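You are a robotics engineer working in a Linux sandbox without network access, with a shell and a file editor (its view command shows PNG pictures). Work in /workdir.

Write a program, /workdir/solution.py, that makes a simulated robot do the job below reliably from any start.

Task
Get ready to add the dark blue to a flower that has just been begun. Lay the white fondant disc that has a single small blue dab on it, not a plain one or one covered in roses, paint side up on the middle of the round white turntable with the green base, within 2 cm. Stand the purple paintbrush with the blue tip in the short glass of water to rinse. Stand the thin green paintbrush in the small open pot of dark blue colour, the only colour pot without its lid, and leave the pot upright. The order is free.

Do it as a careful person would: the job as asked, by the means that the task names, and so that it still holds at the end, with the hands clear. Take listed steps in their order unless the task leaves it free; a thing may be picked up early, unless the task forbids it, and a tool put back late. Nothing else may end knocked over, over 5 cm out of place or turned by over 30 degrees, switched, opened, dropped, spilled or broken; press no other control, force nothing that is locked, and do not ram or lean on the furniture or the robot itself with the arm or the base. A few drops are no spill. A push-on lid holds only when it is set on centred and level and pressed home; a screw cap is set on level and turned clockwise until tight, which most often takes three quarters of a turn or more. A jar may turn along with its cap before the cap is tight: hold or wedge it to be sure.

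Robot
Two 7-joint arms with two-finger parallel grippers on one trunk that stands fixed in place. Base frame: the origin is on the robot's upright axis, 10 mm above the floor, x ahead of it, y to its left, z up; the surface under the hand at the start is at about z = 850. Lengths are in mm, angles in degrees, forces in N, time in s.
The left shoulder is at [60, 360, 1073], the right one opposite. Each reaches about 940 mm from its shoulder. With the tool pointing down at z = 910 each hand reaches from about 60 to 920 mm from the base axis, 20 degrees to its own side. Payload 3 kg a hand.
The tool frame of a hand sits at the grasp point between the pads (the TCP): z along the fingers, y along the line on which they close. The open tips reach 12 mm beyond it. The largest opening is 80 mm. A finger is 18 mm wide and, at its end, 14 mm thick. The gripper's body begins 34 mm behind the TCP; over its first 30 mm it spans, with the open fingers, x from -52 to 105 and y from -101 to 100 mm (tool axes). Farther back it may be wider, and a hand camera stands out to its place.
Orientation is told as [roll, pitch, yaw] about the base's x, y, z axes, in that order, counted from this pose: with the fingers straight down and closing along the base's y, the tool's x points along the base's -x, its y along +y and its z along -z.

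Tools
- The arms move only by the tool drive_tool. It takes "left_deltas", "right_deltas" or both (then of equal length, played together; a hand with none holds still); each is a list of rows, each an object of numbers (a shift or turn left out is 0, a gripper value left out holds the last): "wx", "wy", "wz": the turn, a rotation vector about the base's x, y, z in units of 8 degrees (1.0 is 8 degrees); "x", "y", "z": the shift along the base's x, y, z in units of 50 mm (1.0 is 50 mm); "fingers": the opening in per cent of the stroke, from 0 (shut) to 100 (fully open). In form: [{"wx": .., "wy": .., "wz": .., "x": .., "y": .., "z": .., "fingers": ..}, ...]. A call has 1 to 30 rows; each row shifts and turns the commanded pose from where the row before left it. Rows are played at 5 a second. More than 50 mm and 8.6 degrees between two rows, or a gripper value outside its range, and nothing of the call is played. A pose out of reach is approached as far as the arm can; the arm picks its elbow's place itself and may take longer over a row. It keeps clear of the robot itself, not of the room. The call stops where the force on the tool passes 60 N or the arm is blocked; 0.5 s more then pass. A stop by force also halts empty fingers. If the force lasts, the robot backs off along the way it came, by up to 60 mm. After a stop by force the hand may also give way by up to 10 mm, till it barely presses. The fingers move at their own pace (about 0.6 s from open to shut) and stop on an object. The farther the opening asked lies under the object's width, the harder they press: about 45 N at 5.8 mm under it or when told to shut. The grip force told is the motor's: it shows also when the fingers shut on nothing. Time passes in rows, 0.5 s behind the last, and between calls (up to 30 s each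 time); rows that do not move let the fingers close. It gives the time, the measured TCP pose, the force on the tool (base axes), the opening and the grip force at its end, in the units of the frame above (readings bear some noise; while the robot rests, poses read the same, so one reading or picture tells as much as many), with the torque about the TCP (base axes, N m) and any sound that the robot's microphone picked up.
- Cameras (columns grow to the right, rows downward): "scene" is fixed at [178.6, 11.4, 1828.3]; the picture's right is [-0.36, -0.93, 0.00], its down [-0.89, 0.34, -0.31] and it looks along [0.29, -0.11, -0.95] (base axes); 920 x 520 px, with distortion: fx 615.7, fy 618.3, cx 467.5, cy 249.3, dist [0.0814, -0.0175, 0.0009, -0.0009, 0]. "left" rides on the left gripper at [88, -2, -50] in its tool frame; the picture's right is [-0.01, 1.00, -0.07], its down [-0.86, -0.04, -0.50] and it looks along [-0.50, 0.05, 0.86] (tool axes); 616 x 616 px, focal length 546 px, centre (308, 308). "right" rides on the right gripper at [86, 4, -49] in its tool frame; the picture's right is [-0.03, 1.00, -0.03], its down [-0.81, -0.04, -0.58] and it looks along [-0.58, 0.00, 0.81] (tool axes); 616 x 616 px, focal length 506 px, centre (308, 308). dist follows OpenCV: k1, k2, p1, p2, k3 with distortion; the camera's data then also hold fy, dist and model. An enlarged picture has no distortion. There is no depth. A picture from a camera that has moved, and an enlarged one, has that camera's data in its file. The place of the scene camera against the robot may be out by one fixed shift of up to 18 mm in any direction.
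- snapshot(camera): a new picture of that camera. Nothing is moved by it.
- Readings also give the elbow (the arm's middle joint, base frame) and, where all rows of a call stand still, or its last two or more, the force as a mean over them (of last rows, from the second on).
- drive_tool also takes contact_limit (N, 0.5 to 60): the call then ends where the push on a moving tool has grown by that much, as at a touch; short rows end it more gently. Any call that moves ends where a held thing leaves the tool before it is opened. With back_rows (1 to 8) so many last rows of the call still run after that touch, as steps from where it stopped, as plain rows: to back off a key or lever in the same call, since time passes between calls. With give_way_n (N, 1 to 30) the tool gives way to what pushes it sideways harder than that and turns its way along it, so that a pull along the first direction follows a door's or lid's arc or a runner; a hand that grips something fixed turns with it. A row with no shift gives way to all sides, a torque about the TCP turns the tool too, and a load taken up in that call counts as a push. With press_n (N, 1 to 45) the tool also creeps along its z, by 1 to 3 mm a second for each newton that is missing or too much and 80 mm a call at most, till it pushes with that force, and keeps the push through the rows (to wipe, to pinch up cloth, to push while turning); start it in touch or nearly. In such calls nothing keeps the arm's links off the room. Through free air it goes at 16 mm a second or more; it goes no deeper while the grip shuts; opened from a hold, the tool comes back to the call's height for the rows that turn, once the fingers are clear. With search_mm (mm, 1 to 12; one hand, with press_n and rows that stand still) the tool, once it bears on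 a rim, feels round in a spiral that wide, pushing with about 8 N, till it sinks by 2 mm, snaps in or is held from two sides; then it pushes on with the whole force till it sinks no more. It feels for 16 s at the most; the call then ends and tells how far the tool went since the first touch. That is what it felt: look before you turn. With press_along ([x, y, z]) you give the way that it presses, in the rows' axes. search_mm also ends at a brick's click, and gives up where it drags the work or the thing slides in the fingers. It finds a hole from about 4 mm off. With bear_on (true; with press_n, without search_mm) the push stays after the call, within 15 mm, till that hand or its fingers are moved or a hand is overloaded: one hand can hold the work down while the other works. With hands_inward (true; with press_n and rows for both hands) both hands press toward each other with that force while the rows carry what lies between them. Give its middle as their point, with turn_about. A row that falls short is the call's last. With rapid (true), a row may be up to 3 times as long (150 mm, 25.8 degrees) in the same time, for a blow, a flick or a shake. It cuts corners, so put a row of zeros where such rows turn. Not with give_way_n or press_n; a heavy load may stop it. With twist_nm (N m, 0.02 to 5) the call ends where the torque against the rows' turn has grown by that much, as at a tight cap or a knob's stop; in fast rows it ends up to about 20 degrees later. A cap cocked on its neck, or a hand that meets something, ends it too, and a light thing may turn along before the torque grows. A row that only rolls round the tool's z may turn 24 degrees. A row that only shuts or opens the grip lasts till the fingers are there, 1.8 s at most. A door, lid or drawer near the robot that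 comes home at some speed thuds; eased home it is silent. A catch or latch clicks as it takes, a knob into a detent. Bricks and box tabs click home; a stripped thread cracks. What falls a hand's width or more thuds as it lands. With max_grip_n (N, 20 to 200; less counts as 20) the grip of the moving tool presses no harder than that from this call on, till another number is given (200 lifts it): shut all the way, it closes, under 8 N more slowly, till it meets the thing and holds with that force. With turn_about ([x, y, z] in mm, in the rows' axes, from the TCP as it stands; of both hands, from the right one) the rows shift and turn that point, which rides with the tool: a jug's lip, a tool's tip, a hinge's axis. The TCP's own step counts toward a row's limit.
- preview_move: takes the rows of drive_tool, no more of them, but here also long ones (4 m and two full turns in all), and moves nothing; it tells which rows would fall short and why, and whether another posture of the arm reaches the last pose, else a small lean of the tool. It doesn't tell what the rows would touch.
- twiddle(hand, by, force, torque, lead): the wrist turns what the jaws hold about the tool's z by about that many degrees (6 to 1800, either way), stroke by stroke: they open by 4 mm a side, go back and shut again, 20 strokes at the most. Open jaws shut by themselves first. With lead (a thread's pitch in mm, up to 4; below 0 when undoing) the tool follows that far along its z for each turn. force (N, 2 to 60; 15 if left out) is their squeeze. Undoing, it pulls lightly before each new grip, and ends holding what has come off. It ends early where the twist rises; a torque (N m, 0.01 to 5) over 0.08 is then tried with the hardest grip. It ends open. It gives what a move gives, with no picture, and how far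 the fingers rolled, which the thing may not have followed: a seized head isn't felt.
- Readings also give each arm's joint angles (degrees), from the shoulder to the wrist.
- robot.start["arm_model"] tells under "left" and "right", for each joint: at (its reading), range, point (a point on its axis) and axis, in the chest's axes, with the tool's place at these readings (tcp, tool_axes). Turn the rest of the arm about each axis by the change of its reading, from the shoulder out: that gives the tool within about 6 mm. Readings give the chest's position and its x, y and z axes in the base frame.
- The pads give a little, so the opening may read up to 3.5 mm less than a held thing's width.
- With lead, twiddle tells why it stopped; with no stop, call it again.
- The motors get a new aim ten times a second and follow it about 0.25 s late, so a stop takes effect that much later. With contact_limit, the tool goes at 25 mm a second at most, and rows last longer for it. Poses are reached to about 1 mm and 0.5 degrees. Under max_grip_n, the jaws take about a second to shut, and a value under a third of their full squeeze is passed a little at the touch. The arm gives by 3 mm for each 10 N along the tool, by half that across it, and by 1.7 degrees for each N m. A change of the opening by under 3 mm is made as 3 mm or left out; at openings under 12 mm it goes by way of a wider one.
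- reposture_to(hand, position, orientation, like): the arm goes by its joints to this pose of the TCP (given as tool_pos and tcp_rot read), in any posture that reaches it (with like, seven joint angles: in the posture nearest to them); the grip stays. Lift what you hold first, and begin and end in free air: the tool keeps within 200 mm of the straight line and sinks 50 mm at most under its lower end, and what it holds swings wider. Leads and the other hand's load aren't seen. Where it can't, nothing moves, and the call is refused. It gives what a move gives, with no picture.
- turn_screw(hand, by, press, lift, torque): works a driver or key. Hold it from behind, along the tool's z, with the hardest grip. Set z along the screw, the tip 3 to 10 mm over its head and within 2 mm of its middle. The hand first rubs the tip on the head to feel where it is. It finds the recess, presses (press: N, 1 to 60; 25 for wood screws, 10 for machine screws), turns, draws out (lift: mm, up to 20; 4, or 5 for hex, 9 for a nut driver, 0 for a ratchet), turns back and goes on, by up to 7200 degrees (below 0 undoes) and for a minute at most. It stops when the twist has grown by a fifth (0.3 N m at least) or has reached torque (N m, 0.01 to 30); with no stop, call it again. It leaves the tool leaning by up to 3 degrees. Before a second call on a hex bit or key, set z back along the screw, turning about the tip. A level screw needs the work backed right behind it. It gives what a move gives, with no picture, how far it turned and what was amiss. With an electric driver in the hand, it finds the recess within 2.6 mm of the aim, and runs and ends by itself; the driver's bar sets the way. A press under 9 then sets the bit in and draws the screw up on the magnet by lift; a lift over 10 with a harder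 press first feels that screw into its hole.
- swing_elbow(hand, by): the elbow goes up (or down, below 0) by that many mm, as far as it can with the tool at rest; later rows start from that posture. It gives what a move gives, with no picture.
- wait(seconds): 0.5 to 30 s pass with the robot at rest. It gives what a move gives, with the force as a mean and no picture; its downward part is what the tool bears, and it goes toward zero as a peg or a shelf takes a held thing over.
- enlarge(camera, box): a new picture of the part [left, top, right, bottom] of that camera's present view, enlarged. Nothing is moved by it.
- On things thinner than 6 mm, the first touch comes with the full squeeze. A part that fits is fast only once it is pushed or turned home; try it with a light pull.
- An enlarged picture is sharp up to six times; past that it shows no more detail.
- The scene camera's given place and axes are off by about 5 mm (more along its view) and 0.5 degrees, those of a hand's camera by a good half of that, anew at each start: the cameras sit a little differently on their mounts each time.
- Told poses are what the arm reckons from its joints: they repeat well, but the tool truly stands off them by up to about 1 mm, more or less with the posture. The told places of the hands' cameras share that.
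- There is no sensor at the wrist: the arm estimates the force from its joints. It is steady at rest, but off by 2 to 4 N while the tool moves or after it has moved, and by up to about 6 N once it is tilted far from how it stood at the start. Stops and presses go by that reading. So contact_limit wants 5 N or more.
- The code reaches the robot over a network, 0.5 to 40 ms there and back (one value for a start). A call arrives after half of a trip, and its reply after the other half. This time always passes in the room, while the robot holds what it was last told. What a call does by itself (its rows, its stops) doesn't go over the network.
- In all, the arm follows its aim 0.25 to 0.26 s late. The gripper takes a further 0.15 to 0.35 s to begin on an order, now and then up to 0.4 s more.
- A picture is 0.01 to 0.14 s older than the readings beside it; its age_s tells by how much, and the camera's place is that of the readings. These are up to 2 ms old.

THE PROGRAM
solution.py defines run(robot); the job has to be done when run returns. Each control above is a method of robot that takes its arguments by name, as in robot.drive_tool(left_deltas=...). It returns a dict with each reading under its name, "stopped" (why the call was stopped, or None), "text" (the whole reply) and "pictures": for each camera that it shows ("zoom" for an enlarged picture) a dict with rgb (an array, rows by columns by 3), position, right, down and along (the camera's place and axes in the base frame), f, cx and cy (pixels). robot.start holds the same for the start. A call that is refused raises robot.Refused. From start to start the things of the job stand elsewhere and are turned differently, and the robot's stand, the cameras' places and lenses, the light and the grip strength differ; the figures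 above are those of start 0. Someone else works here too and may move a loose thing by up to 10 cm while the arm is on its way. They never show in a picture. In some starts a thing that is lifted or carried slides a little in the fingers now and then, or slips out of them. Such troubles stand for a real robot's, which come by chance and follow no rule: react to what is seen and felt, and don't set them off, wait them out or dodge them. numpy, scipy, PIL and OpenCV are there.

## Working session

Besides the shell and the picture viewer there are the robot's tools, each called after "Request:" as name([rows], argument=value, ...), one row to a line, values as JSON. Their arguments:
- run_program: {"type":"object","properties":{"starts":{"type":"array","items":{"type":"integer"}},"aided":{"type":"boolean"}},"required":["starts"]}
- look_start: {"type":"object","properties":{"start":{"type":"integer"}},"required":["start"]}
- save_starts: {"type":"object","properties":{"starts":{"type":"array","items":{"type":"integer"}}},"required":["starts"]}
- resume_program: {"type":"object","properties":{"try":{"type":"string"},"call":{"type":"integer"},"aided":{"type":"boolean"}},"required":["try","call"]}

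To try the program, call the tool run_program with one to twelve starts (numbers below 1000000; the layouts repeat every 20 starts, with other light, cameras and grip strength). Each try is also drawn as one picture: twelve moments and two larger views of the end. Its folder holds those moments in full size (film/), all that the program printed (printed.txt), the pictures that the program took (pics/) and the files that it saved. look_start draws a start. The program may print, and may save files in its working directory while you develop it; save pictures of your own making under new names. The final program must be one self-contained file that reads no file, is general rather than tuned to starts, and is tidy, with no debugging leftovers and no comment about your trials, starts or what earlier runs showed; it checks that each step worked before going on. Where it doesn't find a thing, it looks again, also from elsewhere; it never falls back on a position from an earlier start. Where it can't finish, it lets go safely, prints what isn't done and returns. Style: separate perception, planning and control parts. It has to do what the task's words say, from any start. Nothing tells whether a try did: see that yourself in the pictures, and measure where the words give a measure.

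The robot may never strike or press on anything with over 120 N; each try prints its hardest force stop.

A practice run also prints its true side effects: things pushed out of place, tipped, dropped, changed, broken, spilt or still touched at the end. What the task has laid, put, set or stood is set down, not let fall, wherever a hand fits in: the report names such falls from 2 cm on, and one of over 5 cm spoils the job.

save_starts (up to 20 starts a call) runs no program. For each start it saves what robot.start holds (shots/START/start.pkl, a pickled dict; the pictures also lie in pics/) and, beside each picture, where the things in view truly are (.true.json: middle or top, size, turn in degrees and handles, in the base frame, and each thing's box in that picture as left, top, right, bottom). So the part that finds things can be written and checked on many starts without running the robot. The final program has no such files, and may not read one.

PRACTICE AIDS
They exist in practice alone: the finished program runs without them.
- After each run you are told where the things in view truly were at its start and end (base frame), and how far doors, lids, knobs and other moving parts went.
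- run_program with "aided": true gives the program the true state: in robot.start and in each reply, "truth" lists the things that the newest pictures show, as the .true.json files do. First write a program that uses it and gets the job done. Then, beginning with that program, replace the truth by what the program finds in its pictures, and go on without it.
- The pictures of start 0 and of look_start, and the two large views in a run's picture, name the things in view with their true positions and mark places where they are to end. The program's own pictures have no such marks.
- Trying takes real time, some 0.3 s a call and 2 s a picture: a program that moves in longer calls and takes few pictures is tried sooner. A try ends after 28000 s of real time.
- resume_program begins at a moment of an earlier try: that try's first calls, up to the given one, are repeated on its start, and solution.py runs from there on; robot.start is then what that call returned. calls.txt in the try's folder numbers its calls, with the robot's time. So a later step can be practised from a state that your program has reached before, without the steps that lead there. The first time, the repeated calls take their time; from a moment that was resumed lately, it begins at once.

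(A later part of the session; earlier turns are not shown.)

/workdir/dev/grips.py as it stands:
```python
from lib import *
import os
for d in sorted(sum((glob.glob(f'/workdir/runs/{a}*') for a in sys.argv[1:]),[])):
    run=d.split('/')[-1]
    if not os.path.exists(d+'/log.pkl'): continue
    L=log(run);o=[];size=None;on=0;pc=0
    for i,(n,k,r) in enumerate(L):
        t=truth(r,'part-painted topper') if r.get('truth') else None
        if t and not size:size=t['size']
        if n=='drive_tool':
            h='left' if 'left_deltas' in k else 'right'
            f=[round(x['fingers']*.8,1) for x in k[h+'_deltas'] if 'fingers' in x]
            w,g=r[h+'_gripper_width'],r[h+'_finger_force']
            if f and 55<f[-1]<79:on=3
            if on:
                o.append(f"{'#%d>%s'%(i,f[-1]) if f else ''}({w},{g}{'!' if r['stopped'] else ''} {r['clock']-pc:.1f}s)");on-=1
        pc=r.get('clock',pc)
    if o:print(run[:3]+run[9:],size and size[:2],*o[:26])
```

```bash
cd /workdir/dev && python sm.py 026 && python grips.py 026 | cut -c1-300; cd ..; cat src/10_geometry.py src/20_view.py
```

```text
026_start5 rel L35 tip14.8 z2.5 pt1 | disc 4 green 34 purple 39 pot 1mm 1deg grip 4.2 F 7
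026_start9 rel L35 tip15.1 z1.5 pt0 | disc 2 green 35 purple 39 pot 1mm -1deg grip 3.4 F 4
026_start10 [#37 and): the held thing left the tool; the comma] [#40 and): the held thing left the tool; the comma] rel L35 tip15.1 z2.5 pt1 | disc 4 green 38 purple 39 pot 1mm 2deg grip 33.9 F 7
026_start14 [#40 and): the held thing left the tool; the comma] rel L35 tip14.6 z2.5 pt1 | disc 4 green 35 purple 38 pot 1mm -1deg grip 8.5 F 6
026_start19 rel L35 tip14.6 z2.5 pt1 | disc 0 green 39 purple 39 pot 2mm -1deg grip 4.2 F 6
026_start27 rel L35 tip15.5 z2.5 pt1 | disc 3 green 35 purple 38 pot 1mm -1deg grip 4.2 F 4
026_start34 rel L36 tip14.3 z4.3 pt1 | disc 2 green 39 purple 38 pot 4mm -2deg grip 16.5 F 7
026_start36 rel L36 tip16.2 z3.3 pt1 | disc 1 green 35 purple 39 pot 3mm -1deg grip 5.3 F 4
02610 [68.0, 70.0] #33>67.5(68.0,0.1 1.1s) (68.0,0.1 0.7s) #35>80.0(79.8,0.0 1.0s) #36>65.5(64.2,33.9 0.9s) (65.7,0.0! 0.6s) (63.1,28.7 1.2s)
02614 [68.0, 70.0] #33>67.5(68.1,0.1 1.2s) (68.1,0.0 0.8s) #35>80.0(79.9,0.2 1.1s) #36>65.5(65.5,0.3! 2.1s) (65.5,0.9 0.7s) #38>80.0(79.5,0.0 1.2s) #39>64.3(63.6,8.5 1.1s) (62.9,6.5! 0.3s) (62.9,6.1 0.8s)
02619 [68.0, 70.0] #34>67.5(67.5,0.0 2.2s) (67.4,0.0 0.7s) #36>80.0(80.0,0.0 1.2s) #37>65.5(65.6,0.0 1.9s) (65.8,0.3 0.7s) #39>80.0(79.7,0.1 1.6s) #40>64.3(63.7,3.7 1.3s) (63.7,3.9 0.8s) (63.7,3.9 1.7s)
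02627 [68.0, 70.0] #33>67.5(66.2,4.2! 1.6s) (66.2,4.2 0.7s) (66.2,3.8 1.7s)
02634 [68.0, 70.0] #33>67.5(68.1,0.1 1.2s) (68.1,0.1 0.7s) #35>80.0(79.8,0.1 1.1s) #36>65.5(60.1,16.5! 1.2s) (65.8,0.1 0.7s) (65.8,0.0 0.7s) #40>64.3(62.7,3.4 1.3s) (62.7,3.1 0.7s) (62.7,2.9 1.7s)
02636 [68.0, 70.0] #33>67.5(66.5,5.2 1.4s) (66.5,4.6 0.7s) (66.4,4.6 1.7s)
0265 [68.0, 70.0] #33>67.5(68.1,0.0 1.0s) (68.1,0.0 0.8s) #35>80.0(79.8,0.0 0.9s) #36>65.5(64.8,3.2! 1.7s) (64.8,3.5 0.8s) (64.8,3.8 1.7s)
0269 [68.0, 70.0] #33>67.5(66.2,3.3 1.4s) (66.2,3.4 0.7s) (66.1,3.0 1.7s)

# =============================================================================
# Geometry
# =============================================================================

UP = np.array([0.0, 0.0, 1.0])
TOOL_DOWN = np.diag([-1.0, 1.0, -1.0])
HANDS = ("left", "right")
CAMERAS = (*HANDS, "scene")


def unit(v):
    return v / np.linalg.norm(v, axis=-1, keepdims=True)


def sin(angle):
    return np.sin(np.radians(angle))


def cos(angle):
    return np.cos(np.radians(angle))


def heading(angle):
    """The level unit vector(s) at that angle from the base's x."""
    return np.stack([cos(angle), sin(angle), np.zeros(np.shape(angle))], -1)


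def bearing(v):
    return np.degrees(np.arctan2(v[..., 1], v[..., 0]))


def wrap(angle):
    return (angle + 180.0) % 360.0 - 180.0


def level_gap(a, b):
    return np.linalg.norm((np.asarray(a)[..., :2] - np.asarray(b)[..., :2]), axis=-1)


def at_height(point, z):
    return np.array([point[0], point[1], z], float)


def turn(vector):
    """The rotation matrix of a rotation vector."""
    return Rotation.from_rotvec(vector, degrees=True).as_matrix()


def turn_between(start, end):
    return Rotation.from_matrix(end @ np.swapaxes(start, -1, -2)).as_rotvec(degrees=True)


def axes_from(x, z):
    return np.column_stack([x, np.cross(z, x), z])


def tool_axes(lean, yaw):
    """The tool pointing down, turned by yaw, then leant by a level rotation vector."""
    return turn(lean) @ turn(UP * yaw) @ TOOL_DOWN


def lean_and_yaw(axes):
    """The inverse of tool_axes, for one orientation or a stack of them."""
    side = np.cross(-UP, axes[..., 2])
    size = np.linalg.norm(side, axis=-1, keepdims=True)
    lean = side / np.maximum(size, 1e-9) * np.degrees(np.arctan2(size, -axes[..., 2:, 2]))
    return lean, bearing(-(turn(-lean) @ axes)[..., 0])


def box_corners(box):
    return np.array(list(itertools.product(*box)), float)


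def ring_points(centre, radii, count=120):
    """Points on level circles, as an array of angles by radii."""
    return centre + heading(np.arange(count) * 360 / count)[:, None] * np.reshape(radii, (-1, 1))


def as_balls(points, radius):
    return np.column_stack([points, np.broadcast_to(radius, len(points))])


@dataclass
class Pose:
    """A frame: its origin and its axes (as columns)."""
    origin: np.ndarray
    axes: np.ndarray

    def to_base(self, points):
        return np.asarray(points) @ self.axes.T + self.origin

    def to_local(self, points):
        return (np.asarray(points) - self.origin) @ self.axes

    def shifted(self, shift):
        return Pose(self.origin + shift, self.axes)

    def backed(self, by):
        """This pose drawn back along its own z."""
        return self.shifted(-by * self.axes[:, 2])

    def inverse(self):
        return Pose(-self.origin @ self.axes, self.axes.T)

    def __matmul__(self, other):
        return Pose(self.to_base(other.origin), self.axes @ other.axes)


# The hand as boxes ((x from, to), (y from, to), (z from, to)) in the tool frame.
FINGER_REACH = 12.0
FINGER_HALF_WIDTH = 9.0
FULL_OPENING = 80.0
HAND_BODY = (
    ((-22, 22), (-102, 102), (-60, -34)),
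    ((-32, 32), (-104, 104), (-110, -60)),
    ((-53, -22), (-19, 19), (-90, -47)),
    ((74, 118), (-24, 24), (-90, -46)),
    ((22, 80), (-10, 10), (-105, -70)),
    ((-46, 46), (-92, 92), (-155, -105)),
)


def finger_boxes(opening):
    boxes = []
    for side in (-1, 1):
        for thickness, half_width, z in ((14, FINGER_HALF_WIDTH, (-8, FINGER_REACH)), (27, 11, (-34, -8))):
            y = sorted((side * opening / 2, side * (opening / 2 + thickness)))
            boxes.append(((-half_width, half_width), tuple(y), z))
    return boxes


# =============================================================================
# Perception: pictures and calibration
# =============================================================================

@dataclass
class Grid:
    """A level raster in the base frame: rows run along x, columns along y."""
    x: tuple
    y: tuple
    cell: float

    @classmethod
    def around(cls, point, reach, cell):
        return cls((point[0] - reach, point[0] + reach), (point[1] - reach, point[1] + reach), cell)

    @property
    def shape(self):
        return tuple(int((high - low) / self.cell) + 1 for low, high in (self.x, self.y))

    def place(self, row, column, z):
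        x, y = self.x[0] + row * self.cell, self.y[0] + column * self.cell
        return np.stack(np.broadcast_arrays(x, y, z), -1).astype(float)

    def points(self, z):
        return self.place(*np.indices(self.shape), z)


WORK_AREA = Grid((210, 930), (-580, 540), 1.25)
ROUGH_TABLE_Z = 855.0


class View:
    """One picture, its camera's place, and which of its pixels the fingers leave free."""

    def __init__(self, camera, picture, tool=None, opening=None):
        self.camera = camera
        self.tool = tool
        self.rgb = np.asarray(picture["rgb"], np.float32) + 4.0
        self.light = np.log(self.rgb.mean(2))
        axes = np.column_stack([picture["right"], picture["down"], picture["along"]])
        self.told = Pose(np.array(picture["position"], float), Rotation.from_matrix(axes).as_matrix())
        self.pose = self.told
        self.focal = np.array([picture["f"], picture.get("fy", picture["f"])], float)
        self.middle = np.array([picture["cx"], picture["cy"]], float) - 0.5
        self.distortion = np.array(picture.get("dist", np.zeros(5)), float)
        self.white = np.ones(3, np.float32)
        self.free = np.ones(self.light.shape, np.float32)
        if tool is not None:
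            for box in finger_boxes(opening):
                self.hide(tool.to_base(box_corners(np.array(box) + [-3, 3])))

    def hide(self, points):
        hull = cv2.convexHull(np.clip(self.project(points), -5000, 5000).astype(np.int32))
        cv2.fillConvexPoly(self.free, hull, 0.0)

    def correct(self, offset):
        """Shift (first three numbers) and turn (last three) the camera in its own axes."""
        self.pose = self.told @ Pose(offset[:3], turn(offset[3:]))

    def project(self, points):
        local = self.pose.to_local(points)
        flat = local[..., :2] / np.maximum(local[..., 2:], 1.0)
        if self.distortion.any():
            k1, k2, p1, p2, k3 = self.distortion
            r2 = np.minimum((flat ** 2).sum(-1, keepdims=True), 2.0)
            tangential = np.array([p2, p1])
            flat = flat * (1 + r2 * (k1 + r2 * (k2 + r2 * k3)) + 2 * flat @ tangential[:, None]) + r2 * tangential
        return flat * self.focal + self.middle

    def rays(self, pixels):
        flat = (np.reshape(pixels, (-1, 2)) - self.middle) / self.focal
        if self.distortion.any():
            flat = cv2.undistortPoints(flat[:, None], np.eye(3), self.distortion)[:, 0]
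        return unit(np.column_stack([flat, np.ones(len(flat))]) @ self.pose.axes.T)

    def on_plane(self, pixels, z):
        rays = self.rays(pixels)
        return self.pose.origin + rays * ((z - self.pose.origin[2]) / rays[:, 2:])

    def sample(self, image, points):
        """The image's values at a 2-D array of points, and where these are in view."""
        pixels = np.clip(self.project(points), -99, 9999).astype(np.float32)
        values = cv2.remap(image, pixels, None, cv2.INTER_LINEAR, borderMode=cv2.BORDER_REPLICATE)
        return values, cv2.remap(self.free, pixels, None, cv2.INTER_LINEAR) > 0.99

    def sees(self, points):
        return self.sample(self.free, np.reshape(points, (1, -1, 3)))[1][0]

    def footprint(self, z, cell):
        """The part of the work area at that height which this view takes in."""
        spots = replace(WORK_AREA, cell=20).points(z).reshape(-1, 3)
        spots = spots[self.sees(spots)]
        if not len(spots):
            return Grid.around(self.pose.origin, 100, cell)
        low, high = spots.min(0) - 40, spots.max(0) + 40
        return Grid((low[0], high[0]), (low[1], high[1]), cell)

    def pixel_size(self, point):
        return self.pose.to_local(point)[2] / self.focal[0]

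    @cached_property
    def tint(self):
        """Red and blue against green, as logarithms; zero is the colour of the table."""
        logs = np.log(cv2.GaussianBlur(self.rgb, (0, 0), 0.8) / self.white)
        return logs[..., [0, 2]] - logs[..., [1]]


def blurred(image, sigma):
    return cv2.GaussianBlur(image, (0, 0), sigma)


def shrunk(mask, cells):
    return cv2.erode(mask.astype(np.uint8), np.ones((2 * cells + 1,) * 2, np.uint8)) > 0


def peak_offset(before, at, after):
    """Where a parabola through three equally spaced values peaks, from the middle one."""
    return np.clip(0.5 * (before - after) / np.minimum(before - 2 * at + after, -1e-9), -1, 1)


def match_table(views, table_z, search):
    """Pixels that show the same spot of the table's pattern, for every pair of views."""
    grid = replace(WORK_AREA, cell=1.5)
    half, reach = 16, int(search / grid.cell)
    plans = []
    for view in views:
        light, seen = view.sample(view.light, grid.points(table_z))
        plans.append((blurred(light, 0.8) - blurred(light, 6), shrunk(seen, half)))
    edge = half + reach
    spots = list(itertools.product(*(range(edge, size - edge, 24) for size in grid.shape)))
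    matches = []
    for a, b in itertools.combinations(range(len(views)), 2):
        found = []
        for row, column in spots:
            if not (plans[a][1][row, column] and plans[b][1][row, column]):
                continue
            patch = plans[a][0][row - half:row + half + 1, column - half:column + half + 1]
            window = plans[b][0][row - edge:row + edge + 1, column - edge:column + edge + 1]
            fit = cv2.matchTemplate(window, patch, cv2.TM_CCOEFF_NORMED)
            r, c = np.unravel_index(fit.argmax(), fit.shape)
            if fit[r, c] > 0.85 and 0 < r < 2 * reach and 0 < c < 2 * reach:
                found.append((row, column, row + r - reach + peak_offset(*fit[r - 1:r + 2, c]),
                              column + c - reach + peak_offset(*fit[r, c - 1:c + 2])))
        if found:
            cells = np.array(found).T
            matches.append((views[a], views[a].project(grid.place(*cells[:2], table_z)),
                            views[b], views[b].project(grid.place(*cells[2:], table_z))))
    return matches


@dataclass
class Calibration:
    """The table's height, and each camera's true seat and colour cast."""
    table_z: float = ROUGH_TABLE_Z
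    offsets: dict = field(default_factory=lambda: {camera: np.zeros(6) for camera in CAMERAS})
    whites: dict = field(default_factory=dict)

    def apply(self, view):
        view.correct(self.offsets[view.camera])
        view.white = self.whites.get(view.camera, view.white)
        return view

    def adjust(self, views, matches, tolerance):
        """Make the matched spots agree; tell the gaps that are left."""
        spread = np.concatenate([[15] * 3 + [1] * 3 if name == "scene" else [3, 3, 6] + [0.5] * 3 for name in CAMERAS])

        def misses(values):
            self.table_z = values[0]
            self.offsets = dict(zip(CAMERAS, values[1:].reshape(-1, 6)))
            for view in views:
                self.apply(view)
            gaps = [(a.on_plane(in_a, self.table_z) - b.on_plane(in_b, self.table_z))[:, :2].ravel()
                    for a, in_a, b, in_b in matches]
            return np.concatenate(gaps + [0.3 * values[1:] / spread])

        guess = np.concatenate([[self.table_z]] + [self.offsets[camera] for camera in CAMERAS])
        best = optimize.least_squares(misses, guess, loss="cauchy", f_scale=tolerance, x_scale=np.r_[10, spread], max_nfev=40)
        return np.abs(misses(best.x))

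    def fit(self, views):
        """Adjust until the table's pattern agrees in all views; tell whether it then does."""
        for search, tolerance in ((42, 3.0), (9, 0.5), (5, 0.25)):
            matches = match_table([self.apply(view) for view in views], self.table_z, search)
            left_over = self.adjust(views, matches, tolerance)
        spots = replace(WORK_AREA, x=(350, 750), y=(-400, 400), cell=5).points(self.table_z)
        for camera in {view.camera for view in views}:
            samples = [view.sample(view.rgb, spots) for view in views if view.camera == camera]
            colours = np.concatenate([rgb[seen] for rgb, seen in samples])
            self.whites[camera] = np.median(colours / colours[:, 1:2], 0)
        for view in views:
            self.apply(view)
        return len(left_over) > 200 and np.median(left_over) < 0.8
```

View /workdir/runs/026_start34/film.png

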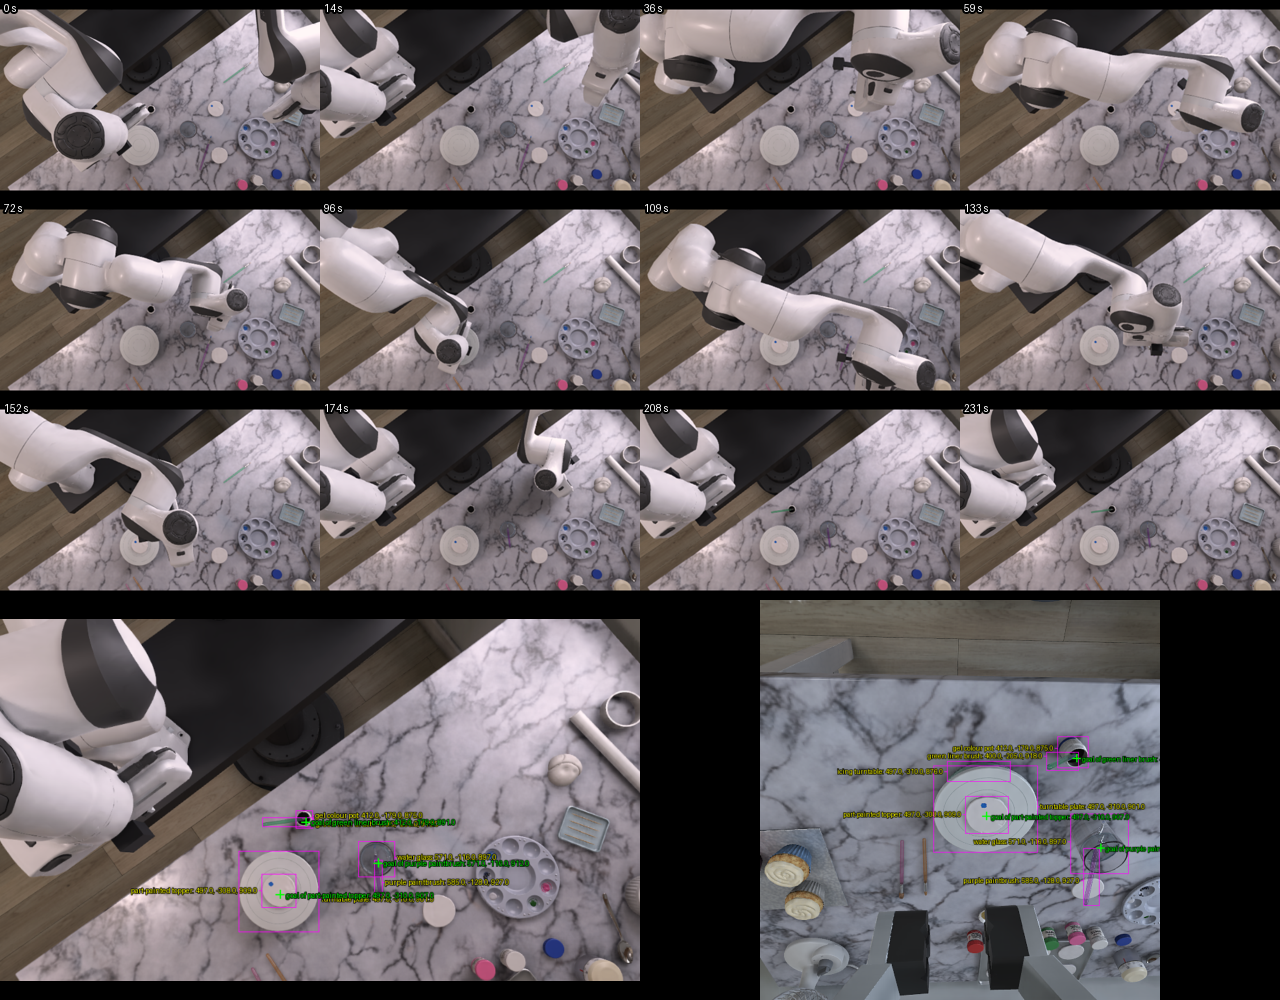

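Request:
run_program(starts=[38,40,41,44,45,46,47,48,49,50,51,52], aided=true)

```text
start 38: the program ran to its end; ended at 230 s after 129 calls; force stops 0; side effects: none; picture: runs/027_start38/film.png
truly, at the start (base frame, mm): part-painted topper middle [549.0, 3.0, 871.0], turned -178.0 degrees; turntable top top [461.0, -290.0, 918.0], turned -94.0 degrees; purple paintbrush middle [665.0, -102.0, 872.0], turned -60.0 degrees; water glass middle [644.0, -293.0, 908.0], turned -118.0 degrees; green liner brush middle [496.0, 234.0, 872.0], turned -94.0 degrees; gel colour pot middle [347.0, -182.0, 886.0], turned 161.0 degrees; turntable plate middle [461.0, -290.0, 913.0], turned to -0.0 degrees (shut 0.0, open 360.0); paint palette middle [754.0, 101.0, 876.0], turned -61.0 degrees; fondant lump middle [657.0, 339.0, 879.0]; orange wash brush middle [621.0, -403.0, 872.0], turned 175.0 degrees; plain topper middle [703.0, -63.0, 871.0], turned -83.0 degrees; pink dusting brush middle [623.0, -448.0, 872.0], turned 171.0 degrees; cocktail stick middle [777.0, 292.0, 873.0], turned -54.0 degrees; cocktail stick middle [784.0, 282.0, 873.0], turned -54.0 degrees; cocktail stick middle [792.0, 272.0, 873.0], turned -55.0 degrees; stick dish middle [788.0, 277.0, 873.0], turned -144.0 degrees
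truly, at the end (base frame, mm): part-painted topper middle [463.0, -290.0, 921.0], turned -178.0 degrees; turntable top top [461.0, -290.0, 918.0], turned -93.0 degrees; purple paintbrush middle [653.0, -276.0, 938.0], turned -122.0 degrees; water glass middle [644.0, -292.0, 908.0], turned -118.0 degrees; green liner brush middle [331.0, -204.0, 929.0], turned 75.0 degrees; gel colour pot middle [347.0, -181.0, 886.0], turned 163.0 degrees; turntable plate middle [461.0, -290.0, 913.0], turned to 0.3 degrees (shut 0.0, open 360.0); icing turntable middle [461.0, -290.0, 887.0], turned -94.0 degrees
truly, parts that move: turntable plate turns from 0 (shut) to 360 (open) degrees: -0 at the start, -0 to 0.3 on the way, 0.3 at the end
Done: dabbed disc to turntable
Done: purple brush to water glass
Done: green brush to open colour pot

start 40: the program ran to its end; ended at 247 s after 143 calls; force stops 0; side effects: none; picture: runs/027_start40/film.png
truly, at the start (base frame, mm): part-painted topper middle [546.0, 39.0, 853.0], turned 44.0 degrees; turntable top top [472.0, -322.0, 900.0], turned -90.0 degrees; purple paintbrush middle [664.0, -121.0, 854.0], turned -57.0 degrees; water glass middle [481.0, -58.0, 890.0], turned -179.0 degrees; green liner brush middle [474.0, 204.0, 854.0], turned -90.0 degrees; gel colour pot middle [404.0, -39.0, 868.0], turned 111.0 degrees; turntable plate middle [472.0, -322.0, 895.0], turned to -0.0 degrees (shut 0.0, open 360.0); orange wash brush middle [638.0, -424.0, 854.0], turned 179.0 degrees; fondant lump middle [628.0, 318.0, 861.0]; pink dusting brush middle [643.0, -469.0, 854.0], turned 175.0 degrees; gold dust pan middle [749.0, -268.0, 857.0], turned -92.0 degrees; paint palette middle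 [724.0, 86.0, 858.0], turned -69.0 degrees; cocktail stick middle [751.0, 287.0, 855.0], turned -23.0 degrees; purple lid middle [842.0, -258.0, 884.0], turned -79.0 degrees; fondant rolling pin middle [670.0, 412.0, 863.0], turned -87.0 degrees; cocktail stick middle [763.0, 282.0, 855.0], turned -23.0 degrees
truly, at the end (base frame, mm): part-painted topper middle [470.0, -320.0, 903.0], turned 44.0 degrees; turntable top top [472.0, -322.0, 900.0], turned -90.0 degrees; purple paintbrush middle [499.0, -63.0, 920.0], turned 162.0 degrees; water glass middle [481.0, -58.0, 890.0], turned -179.0 degrees; green liner brush middle [393.0, -61.0, 915.0], turned 58.0 degrees; gel colour pot middle [406.0, -36.0, 868.0], turned 112.0 degrees; turntable plate middle [472.0, -322.0, 895.0], turned to -0.2 degrees (shut 0.0, open 360.0); icing turntable middle [472.0, -322.0, 869.0], turned -90.0 degrees
truly, parts that move: turntable plate turns from 0 (shut) to 360 (open) degrees: -0 at the start, -0.2 to -0 on the way, -0.2 at the end
dabbed disc: the dabbed disc is not under the hand
Done: dabbed disc to turntable
Done: purple brush to water glass
Done: green brush to open colour pot

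start 41: the program ran to its end; ended at 250 s after 152 calls; force stops 0; side effects: none; picture: runs/027_start41/film.png
truly, at the start (base frame, mm): part-painted topper middle [529.0, 24.0, 854.0], turned 60.0 degrees; turntable top top [450.0, -329.0, 902.0], turned -91.0 degrees; purple paintbrush middle [643.0, -129.0, 856.0], turned -57.0 degrees; water glass middle [393.0, -102.0, 892.0], turned 155.0 degrees; green liner brush middle [456.0, 197.0, 856.0], turned -91.0 degrees; gel colour pot middle [374.0, 17.0, 870.0], turned 155.0 degrees; turntable plate middle [450.0, -329.0, 896.0], turned to -0.0 degrees (shut 0.0, open 360.0); icing turntable middle [450.0, -329.0, 871.0], turned -91.0 degrees; orange wash brush middle [615.0, -432.0, 856.0], turned 178.0 degrees; fondant lump middle [611.0, 310.0, 863.0]; paint palette middle [712.0, 80.0, 859.0], turned -120.0 degrees; pink dusting brush middle [621.0, -478.0, 856.0], turned 174.0 degrees; cocktail stick middle [720.0, 262.0, 857.0], turned 10.0 degrees; cocktail stick middle [733.0, 265.0, 857.0], turned 11.0 degrees; stick dish middle [739.0, 266.0, 856.0], turned -80.0 degrees; cocktail stick middle [745.0, 267.0, 857.0], turned 10.0 degrees
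truly, at the end (base frame, mm): part-painted topper middle [453.0, -329.0, 904.0], turned 70.0 degrees; turntable top top [450.0, -329.0, 902.0], turned -91.0 degrees; purple paintbrush middle [410.0, -110.0, 921.0], turned 165.0 degrees; water glass middle [393.0, -102.0, 892.0], turned 155.0 degrees; green liner brush middle [355.0, 33.0, 916.0], turned -44.0 degrees; gel colour pot middle [376.0, 15.0, 870.0], turned 154.0 degrees; turntable plate middle [450.0, -329.0, 896.0], turned to -0.5 degrees (shut 0.0, open 360.0); icing turntable middle [450.0, -329.0, 871.0], turned -91.0 degrees
truly, parts that move: turntable plate turns from 0 (shut) to 360 (open) degrees: -0 at the start, -0.5 to -0 on the way, -0.5 at the end
dabbed disc: stopped in row 6 (right hand): the held thing left the tool; the commanded pose is now the measured one
Done: dabbed disc to turntable
Done: purple brush to water glass
Done: green brush to open colour pot

start 44: the program ran to its end; ended at 228 s after 130 calls; force stops 0; side effects: none; picture: runs/027_start44/film.png
truly, at the start (base frame, mm): part-painted topper middle [498.0, 109.0, 866.0], turned 74.0 degrees; turntable top top [501.0, -292.0, 914.0], turned -85.0 degrees; purple paintbrush middle [675.0, -75.0, 868.0], turned -52.0 degrees; water glass middle [495.0, -101.0, 904.0], turned -20.0 degrees; green liner brush middle [458.0, 232.0, 868.0], turned -85.0 degrees; gel colour pot middle [323.0, 181.0, 882.0], turned 59.0 degrees; turntable plate middle [501.0, -292.0, 909.0], turned to -0.0 degrees (shut 0.0, open 360.0); icing turntable middle [501.0, -292.0, 883.0], turned -85.0 degrees; fondant lump middle [602.0, 359.0, 875.0]; plain topper middle [709.0, -42.0, 866.0], turned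 -74.0 degrees; orange wash brush middle [676.0, -379.0, 868.0], turned -176.0 degrees; gold dust pan middle [785.0, -183.0, 871.0], turned -68.0 degrees; paint palette middle [735.0, 147.0, 871.0], turned -71.0 degrees; cocktail stick middle [732.0, 317.0, 869.0], turned 6.0 degrees; cocktail stick middle [745.0, 319.0, 869.0], turned 6.0 degrees; purple lid middle [864.0, -196.0, 898.0], turned -74.0 degrees
truly, at the end (base frame, mm): part-painted topper middle [503.0, -291.0, 916.0], turned 74.0 degrees; turntable top top [501.0, -292.0, 914.0], turned -85.0 degrees; purple paintbrush middle [513.0, -107.0, 934.0], turned 166.0 degrees; water glass middle [495.0, -101.0, 904.0], turned -20.0 degrees; green liner brush middle [297.0, 188.0, 928.0], turned -31.0 degrees; gel colour pot middle [324.0, 180.0, 882.0], turned 58.0 degrees; turntable plate middle [501.0, -292.0, 909.0], turned to 0.0 degrees (shut 0.0, open 360.0); icing turntable middle [501.0, -292.0, 883.0], turned -85.0 degrees
truly, parts that move: turntable plate turns from 0 (shut) to 360 (open) degrees: -0 at the start, -0 to -0 on the way, 0 at the end
Done: dabbed disc to turntable
Done: purple brush to water glass
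Done: green brush to open colour pot

start 45: the program ran to its end; ended at 227 s after 130 calls; force stops 0; side effects: none; picture: runs/027_start45/film.png
truly, at the start (base frame, mm): part-painted topper middle [590.0, 62.0, 864.0], turned 27.0 degrees; turntable top top [530.0, -270.0, 912.0], turned -91.0 degrees; purple paintbrush middle [723.0, -71.0, 866.0], turned -57.0 degrees; water glass middle [555.0, -141.0, 902.0], turned -53.0 degrees; green liner brush middle [535.0, 256.0, 866.0], turned -91.0 degrees; gel colour pot middle [382.0, 248.0, 880.0], turned 131.0 degrees; turntable plate middle [530.0, -270.0, 907.0], turned to -0.0 degrees (shut 0.0, open 360.0)
truly, at the end (base frame, mm): part-painted topper middle [531.0, -270.0, 914.0], turned 57.0 degrees; turntable top top [530.0, -270.0, 912.0], turned -91.0 degrees; purple paintbrush middle [558.0, -123.0, 932.0], turned -99.0 degrees; water glass middle [555.0, -141.0, 902.0], turned -53.0 degrees; green liner brush middle [358.0, 251.0, 926.0], turned 7.0 degrees; gel colour pot middle [386.0, 248.0, 880.0], turned 132.0 degrees; turntable plate middle [530.0, -270.0, 907.0], turned to -0.2 degrees (shut 0.0, open 360.0); icing turntable middle [530.0, -270.0, 881.0], turned -91.0 degrees
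truly, parts that move: turntable plate turns from 0 (shut) to 360 (open) degrees: -0 at the start, -0.2 to -0 on the way, -0.2 at the end
Done: dabbed disc to turntable
Done: purple brush to water glass
Done: green brush to open colour pot

start 46: the program ran to its end; ended at 238 s after 137 calls; force stops 0; side effects: none; picture: runs/027_start46/film.png
truly, at the start (base frame, mm): part-painted topper middle [511.0, 113.0, 870.0], turned 110.0 degrees; turntable top top [564.0, -229.0, 917.0], turned -85.0 degrees; purple paintbrush middle [735.0, -11.0, 871.0], turned -51.0 degrees; water glass middle [610.0, -42.0, 907.0], turned 35.0 degrees; green liner brush middle [515.0, 295.0, 871.0], turned -85.0 degrees; gel colour pot middle [618.0, 273.0, 885.0], turned -152.0 degrees; turntable plate middle [564.0, -229.0, 912.0], turned to -0.0 degrees (shut 0.0, open 360.0); orange wash brush middle [739.0, -314.0, 871.0], turned -176.0 degrees; fondant lump middle [657.0, 423.0, 879.0]; pink dusting brush middle [749.0, -359.0, 871.0], turned -180.0 degrees; cocktail stick middle [764.0, 380.0, 872.0], turned 9.0 degrees; cocktail stick middle [777.0, 382.0, 872.0], turned 9.0 degrees; gold dust pan middle [842.0, -92.0, 874.0], turned -30.0 degrees; fondant rolling pin middle [689.0, 523.0, 880.0], turned 98.0 degrees; stick dish middle [783.0, 383.0, 872.0], turned -81.0 degrees; cocktail stick middle [790.0, 384.0, 872.0], turned 8.0 degrees
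truly, at the end (base frame, mm): part-painted topper middle [563.0, -228.0, 920.0], turned 110.0 degrees; turntable top top [564.0, -229.0, 917.0], turned -85.0 degrees; purple paintbrush middle [600.0, -26.0, 937.0], turned -55.0 degrees; water glass middle [610.0, -42.0, 907.0], turned 35.0 degrees; green liner brush middle [622.0, 248.0, 932.0], turned 99.0 degrees; gel colour pot middle [618.0, 277.0, 885.0], turned -153.0 degrees; turntable plate middle [564.0, -229.0, 912.0], turned to 0.0 degrees (shut 0.0, open 360.0)
truly, parts that move: turntable plate turns from 0 (shut) to 360 (open) degrees: -0 at the start, -0 to -0 on the way, 0 at the end
dabbed disc: the dabbed disc is not under the hand
Done: dabbed disc to turntable
Done: purple brush to water glass
Done: green brush to open colour pot

start 47: the program ran to its end; ended at 226 s after 128 calls; force stops 0; side effects: none; picture: runs/027_start47/film.png
truly, at the start (base frame, mm): part-painted topper middle [498.0, 47.0, 863.0], turned 6.0 degrees; turntable top top [465.0, -347.0, 911.0], turned -93.0 degrees; purple paintbrush middle [664.0, -155.0, 865.0], turned -59.0 degrees; water glass middle [630.0, -362.0, 901.0], turned -179.0 degrees; green liner brush middle [488.0, 178.0, 865.0], turned -93.0 degrees; gel colour pot middle [482.0, -51.0, 879.0], turned 157.0 degrees; turntable plate middle [465.0, -347.0, 906.0], turned to -0.0 degrees (shut 0.0, open 360.0); fondant lump middle [647.0, 286.0, 872.0]; orange wash brush middle [627.0, -456.0, 865.0], turned 176.0 degrees; gold dust pan middle [728.0, -321.0, 867.0], turned -77.0 degrees; paint palette middle [741.0, 58.0, 868.0], turned -85.0 degrees; pink dusting brush middle [630.0, -502.0, 865.0], turned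 172.0 degrees; plain topper middle [707.0, -121.0, 863.0], turned -106.0 degrees; cocktail stick middle [794.0, 249.0, 866.0], turned -19.0 degrees; fondant rolling pin middle [692.0, 380.0, 873.0], turned 90.0 degrees; cocktail stick middle [807.0, 245.0, 866.0], turned -19.0 degrees
truly, at the end (base frame, mm): part-painted topper middle [465.0, -348.0, 913.0], turned 2.0 degrees; turntable top top [465.0, -347.0, 911.0], turned -93.0 degrees; purple paintbrush middle [640.0, -377.0, 931.0], turned 116.0 degrees; water glass middle [630.0, -362.0, 901.0], turned -179.0 degrees; green liner brush middle [480.0, -77.0, 925.0], turned 75.0 degrees; gel colour pot middle [482.0, -49.0, 879.0], turned 156.0 degrees; turntable plate middle [465.0, -347.0, 906.0], turned to -0.0 degrees (shut 0.0, open 360.0); icing turntable middle [465.0, -347.0, 880.0], turned -93.0 degrees
truly, parts that move: turntable plate turns from 0 (shut) to 360 (open) degrees: -0 at the start, -0 to -0 on the way, -0 at the end
dabbed disc: the dabbed disc has left the fingers
Done: dabbed disc to turntable
Done: purple brush to water glass
Done: green brush to open colour pot

start 48: the program ran to its end; ended at 247 s after 134 calls; force stops 0; side effects: none; picture: runs/027_start48/film.png
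truly, at the start (base frame, mm): part-painted topper middle [558.0, -5.0, 854.0], turned -5.0 degrees; turntable top top [493.0, -314.0, 902.0], turned -93.0 degrees; purple paintbrush middle [694.0, -123.0, 856.0], turned -60.0 degrees; water glass middle [429.0, -78.0, 892.0], turned 5.0 degrees; green liner brush middle [521.0, 212.0, 856.0], turned -93.0 degrees; gel colour pot middle [365.0, -166.0, 870.0], turned 76.0 degrees; turntable plate middle [493.0, -314.0, 896.0], turned to -0.0 degrees (shut 0.0, open 360.0); paint palette middle [773.0, 67.0, 859.0], turned -100.0 degrees; fondant lump middle [680.0, 318.0, 863.0]
truly, at the end (base frame, mm): part-painted topper middle [493.0, -313.0, 904.0], turned -4.0 degrees; turntable top top [493.0, -314.0, 902.0], turned -93.0 degrees; purple paintbrush middle [444.0, -84.0, 919.0], turned -176.0 degrees; water glass middle [429.0, -78.0, 892.0], turned 5.0 degrees; green liner brush middle [337.0, -167.0, 916.0], turned -11.0 degrees; gel colour pot middle [366.0, -166.0, 870.0], turned 76.0 degrees; turntable plate middle [493.0, -314.0, 896.0], turned to 0.0 degrees (shut 0.0, open 360.0); icing turntable middle [493.0, -314.0, 871.0], turned -93.0 degrees
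truly, parts that move: turntable plate turns from 0 (shut) to 360 (open) degrees: -0 at the start, -0 to -0 on the way, 0 at the end
Done: dabbed disc to turntable
Done: purple brush to water glass
Done: green brush to open colour pot

start 49: the program ran to its end; ended at 233 s after 129 calls; force stops 0; side effects: none; picture: runs/027_start49/film.png
truly, at the start (base frame, mm): part-painted topper middle [625.0, 20.0, 872.0], turned -83.0 degrees; turntable top top [443.0, -280.0, 919.0], turned -92.0 degrees; purple paintbrush middle [641.0, -86.0, 873.0], turned -59.0 degrees; water glass middle [517.0, -44.0, 909.0], turned -23.0 degrees; green liner brush middle [461.0, 245.0, 873.0], turned -92.0 degrees; gel colour pot middle [300.0, -136.0, 887.0], turned 62.0 degrees; turntable plate middle [443.0, -280.0, 914.0], turned to -0.0 degrees (shut 0.0, open 360.0); fondant lump middle [619.0, 355.0, 880.0]; cocktail stick middle [718.0, 293.0, 874.0], turned 22.0 degrees; paint palette middle [713.0, 122.0, 877.0], turned -58.0 degrees; cocktail stick middle [732.0, 299.0, 874.0], turned 22.0 degrees; stick dish middle [739.0, 301.0, 874.0], turned -68.0 degrees; cocktail stick middle [745.0, 304.0, 874.0], turned 21.0 degrees; cocktail stick middle [760.0, 310.0, 874.0], turned 23.0 degrees; fondant rolling pin middle [663.0, 450.0, 882.0], turned 91.0 degrees; orange wash brush middle [606.0, -387.0, 873.0], turned 177.0 degrees
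truly, at the end (base frame, mm): part-painted topper middle [446.0, -279.0, 922.0], turned -83.0 degrees; turntable top top [443.0, -280.0, 919.0], turned -92.0 degrees; purple paintbrush middle [535.0, -51.0, 939.0], turned 167.0 degrees; water glass middle [517.0, -44.0, 909.0], turned -23.0 degrees; green liner brush middle [287.0, -159.0, 934.0], turned 60.0 degrees; gel colour pot middle [301.0, -134.0, 887.0], turned 61.0 degrees; turntable plate middle [443.0, -280.0, 914.0], turned to -0.0 degrees (shut 0.0, open 360.0); icing turntable middle [443.0, -280.0, 888.0], turned -92.0 degrees
truly, parts that move: turntable plate turns from 0 (shut) to 360 (open) degrees: -0 at the start, -0 to 0.1 on the way, -0 at the end
Done: dabbed disc to turntable
Done: purple brush to water glass
Done: green brush to open colour pot

start 50: the program ran to its end; ended at 228 s after 128 calls; force stops 0; side effects: none; picture: runs/027_start50/film.png
truly, at the start (base frame, mm): part-painted topper middle [454.0, -67.0, 855.0], turned 155.0 degrees; turntable top top [467.0, -324.0, 903.0], turned -93.0 degrees; purple paintbrush middle [667.0, -133.0, 857.0], turned -60.0 degrees; water glass middle [685.0, -283.0, 893.0], turned 12.0 degrees; green liner brush middle [493.0, 201.0, 857.0], turned -93.0 degrees; gel colour pot middle [367.0, -164.0, 871.0], turned 90.0 degrees; turntable plate middle [467.0, -324.0, 897.0], turned to -0.0 degrees (shut 0.0, open 360.0); paint palette middle [746.0, 70.0, 860.0], turned -112.0 degrees; fondant lump middle [652.0, 308.0, 864.0]; orange wash brush middle [628.0, -434.0, 857.0], turned 176.0 degrees; plain topper middle [703.0, -92.0, 855.0], turned -141.0 degrees; pink dusting brush middle [631.0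, -480.0, 857.0], turned 172.0 degrees; cocktail stick middle [769.0, 292.0, 858.0], turned -32.0 degrees; cocktail stick middle [781.0, 285.0, 858.0], turned -31.0 degrees; stick dish middle [786.0, 281.0, 857.0], turned -122.0 degrees; cocktail stick middle [792.0, 278.0, 858.0], turned -33.0 degrees
truly, at the end (base frame, mm): part-painted topper middle [468.0, -324.0, 905.0], turned 151.0 degrees; turntable top top [467.0, -324.0, 903.0], turned -97.0 degrees; purple paintbrush middle [699.0, -271.0, 922.0], turned -138.0 degrees; water glass middle [685.0, -283.0, 893.0], turned 12.0 degrees; green liner brush middle [353.0, -184.0, 913.0], turned 77.0 degrees; gel colour pot middle [368.0, -162.0, 871.0], turned 93.0 degrees; turntable plate middle [467.0, -324.0, 897.0], turned to -3.9 degrees (shut 0.0, open 360.0); icing turntable middle [467.0, -324.0, 872.0], turned -93.0 degrees
truly, parts that move: turntable plate turns from 0 (shut) to 360 (open) degrees: -0 at the start, -3.9 to -0 on the way, -3.9 at the end
Done: dabbed disc to turntable
Done: purple brush to water glass
Done: green brush to open colour pot

start 51: the program ran to its end; ended at 235 s after 130 calls; force stops 0; side effects: none; picture: runs/027_start51/film.png
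truly, at the start (base frame, mm): part-painted topper middle [632.0, -49.0, 853.0], turned -100.0 degrees; turntable top top [453.0, -350.0, 901.0], turned -93.0 degrees; purple paintbrush middle [654.0, -158.0, 855.0], turned -60.0 degrees; water glass middle [491.0, 36.0, 891.0], turned 151.0 degrees; green liner brush middle [481.0, 176.0, 855.0], turned -93.0 degrees; gel colour pot middle [570.0, -152.0, 869.0], turned 122.0 degrees; fondant lump middle [640.0, 282.0, 862.0]; paint palette middle [741.0, 48.0, 858.0], turned -86.0 degrees; cocktail stick middle [754.0, 219.0, 856.0], turned 15.0 degrees; cocktail stick middle [769.0, 222.0, 856.0], turned 15.0 degrees; stick dish middle [775.0, 224.0, 855.0], turned -75.0 degrees; cocktail stick middle [782.0, 226.0, 856.0], turned 14.0 degrees; turntable plate middle [453.0, -350.0, 896.0], turned to -0.0 degrees (shut 0.0, open 360.0); cocktail stick middle [798.0, 230.0, 856.0], turned 16.0 degrees; orange wash brush middle [614.0, -459.0, 855.0], turned 176.0 degrees; plain topper middle [692.0, -123.0, 853.0], turned -98.0 degrees
truly, at the end (base frame, mm): part-painted topper middle [455.0, -349.0, 903.0], turned -100.0 degrees; turntable top top [455.0, -350.0, 901.0], turned -93.0 degrees; purple paintbrush middle [509.0, 29.0, 921.0], turned 164.0 degrees; water glass middle [491.0, 36.0, 891.0], turned 151.0 degrees; green liner brush middle [551.0, -170.0, 916.0], turned 29.0 degrees; gel colour pot middle [572.0, -151.0, 869.0], turned 120.0 degrees; turntable plate middle [455.0, -350.0, 896.0], turned to 0.3 degrees (shut 0.0, open 360.0); icing turntable middle [455.0, -350.0, 870.0], turned -93.0 degrees
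truly, parts that move: turntable plate turns from 0 (shut) to 360 (open) degrees: -0 at the start, -0 to 0.3 on the way, 0.3 at the end
Done: dabbed disc to turntable
Done: purple brush to water glass
Done: green brush to open colour pot

start 52: the program ran to its end; ended at 221 s after 128 calls; force stops 0; side effects: none; picture: runs/027_start52/film.png
truly, at the start (base frame, mm): part-painted topper middle [451.0, -14.0, 867.0], turned -115.0 degrees; turntable top top [483.0, -263.0, 915.0], turned -85.0 degrees; purple paintbrush middle [655.0, -46.0, 869.0], turned -52.0 degrees; water glass middle [424.0, -141.0, 905.0], turned -101.0 degrees; green liner brush middle [436.0, 261.0, 869.0], turned -85.0 degrees; gel colour pot middle [439.0, 88.0, 883.0], turned 152.0 degrees; turntable plate middle [483.0, -263.0, 910.0], turned to -0.0 degrees (shut 0.0, open 360.0); fondant lump middle [579.0, 388.0, 876.0]; orange wash brush middle [658.0, -349.0, 869.0], turned -176.0 degrees; paint palette middle [705.0, 162.0, 872.0], turned -105.0 degrees; pink dusting brush middle [668.0, -394.0, 869.0], turned -180.0 degrees; cocktail stick middle [721.0, 316.0, 870.0], turned 4.0 degrees
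truly, at the end (base frame, mm): part-painted topper middle [483.0, -264.0, 917.0], turned -175.0 degrees; turntable top top [484.0, -263.0, 915.0], turned -85.0 degrees; purple paintbrush middle [441.0, -149.0, 934.0], turned 164.0 degrees; water glass middle [424.0, -141.0, 905.0], turned -101.0 degrees; green liner brush middle [420.0, 71.0, 929.0], turned 36.0 degrees; gel colour pot middle [441.0, 90.0, 883.0], turned 151.0 degrees; turntable plate middle [484.0, -263.0, 910.0], turned to -0.2 degrees (shut 0.0, open 360.0); icing turntable middle [484.0, -263.0, 884.0], turned -85.0 degrees
truly, parts that move: turntable plate turns from 0 (shut) to 360 (open) degrees: -0 at the start, -0.2 to -0 on the way, -0.2 at the end
Done: dabbed disc to turntable
Done: purple brush to water glass
Done: green brush to open colour pot
```

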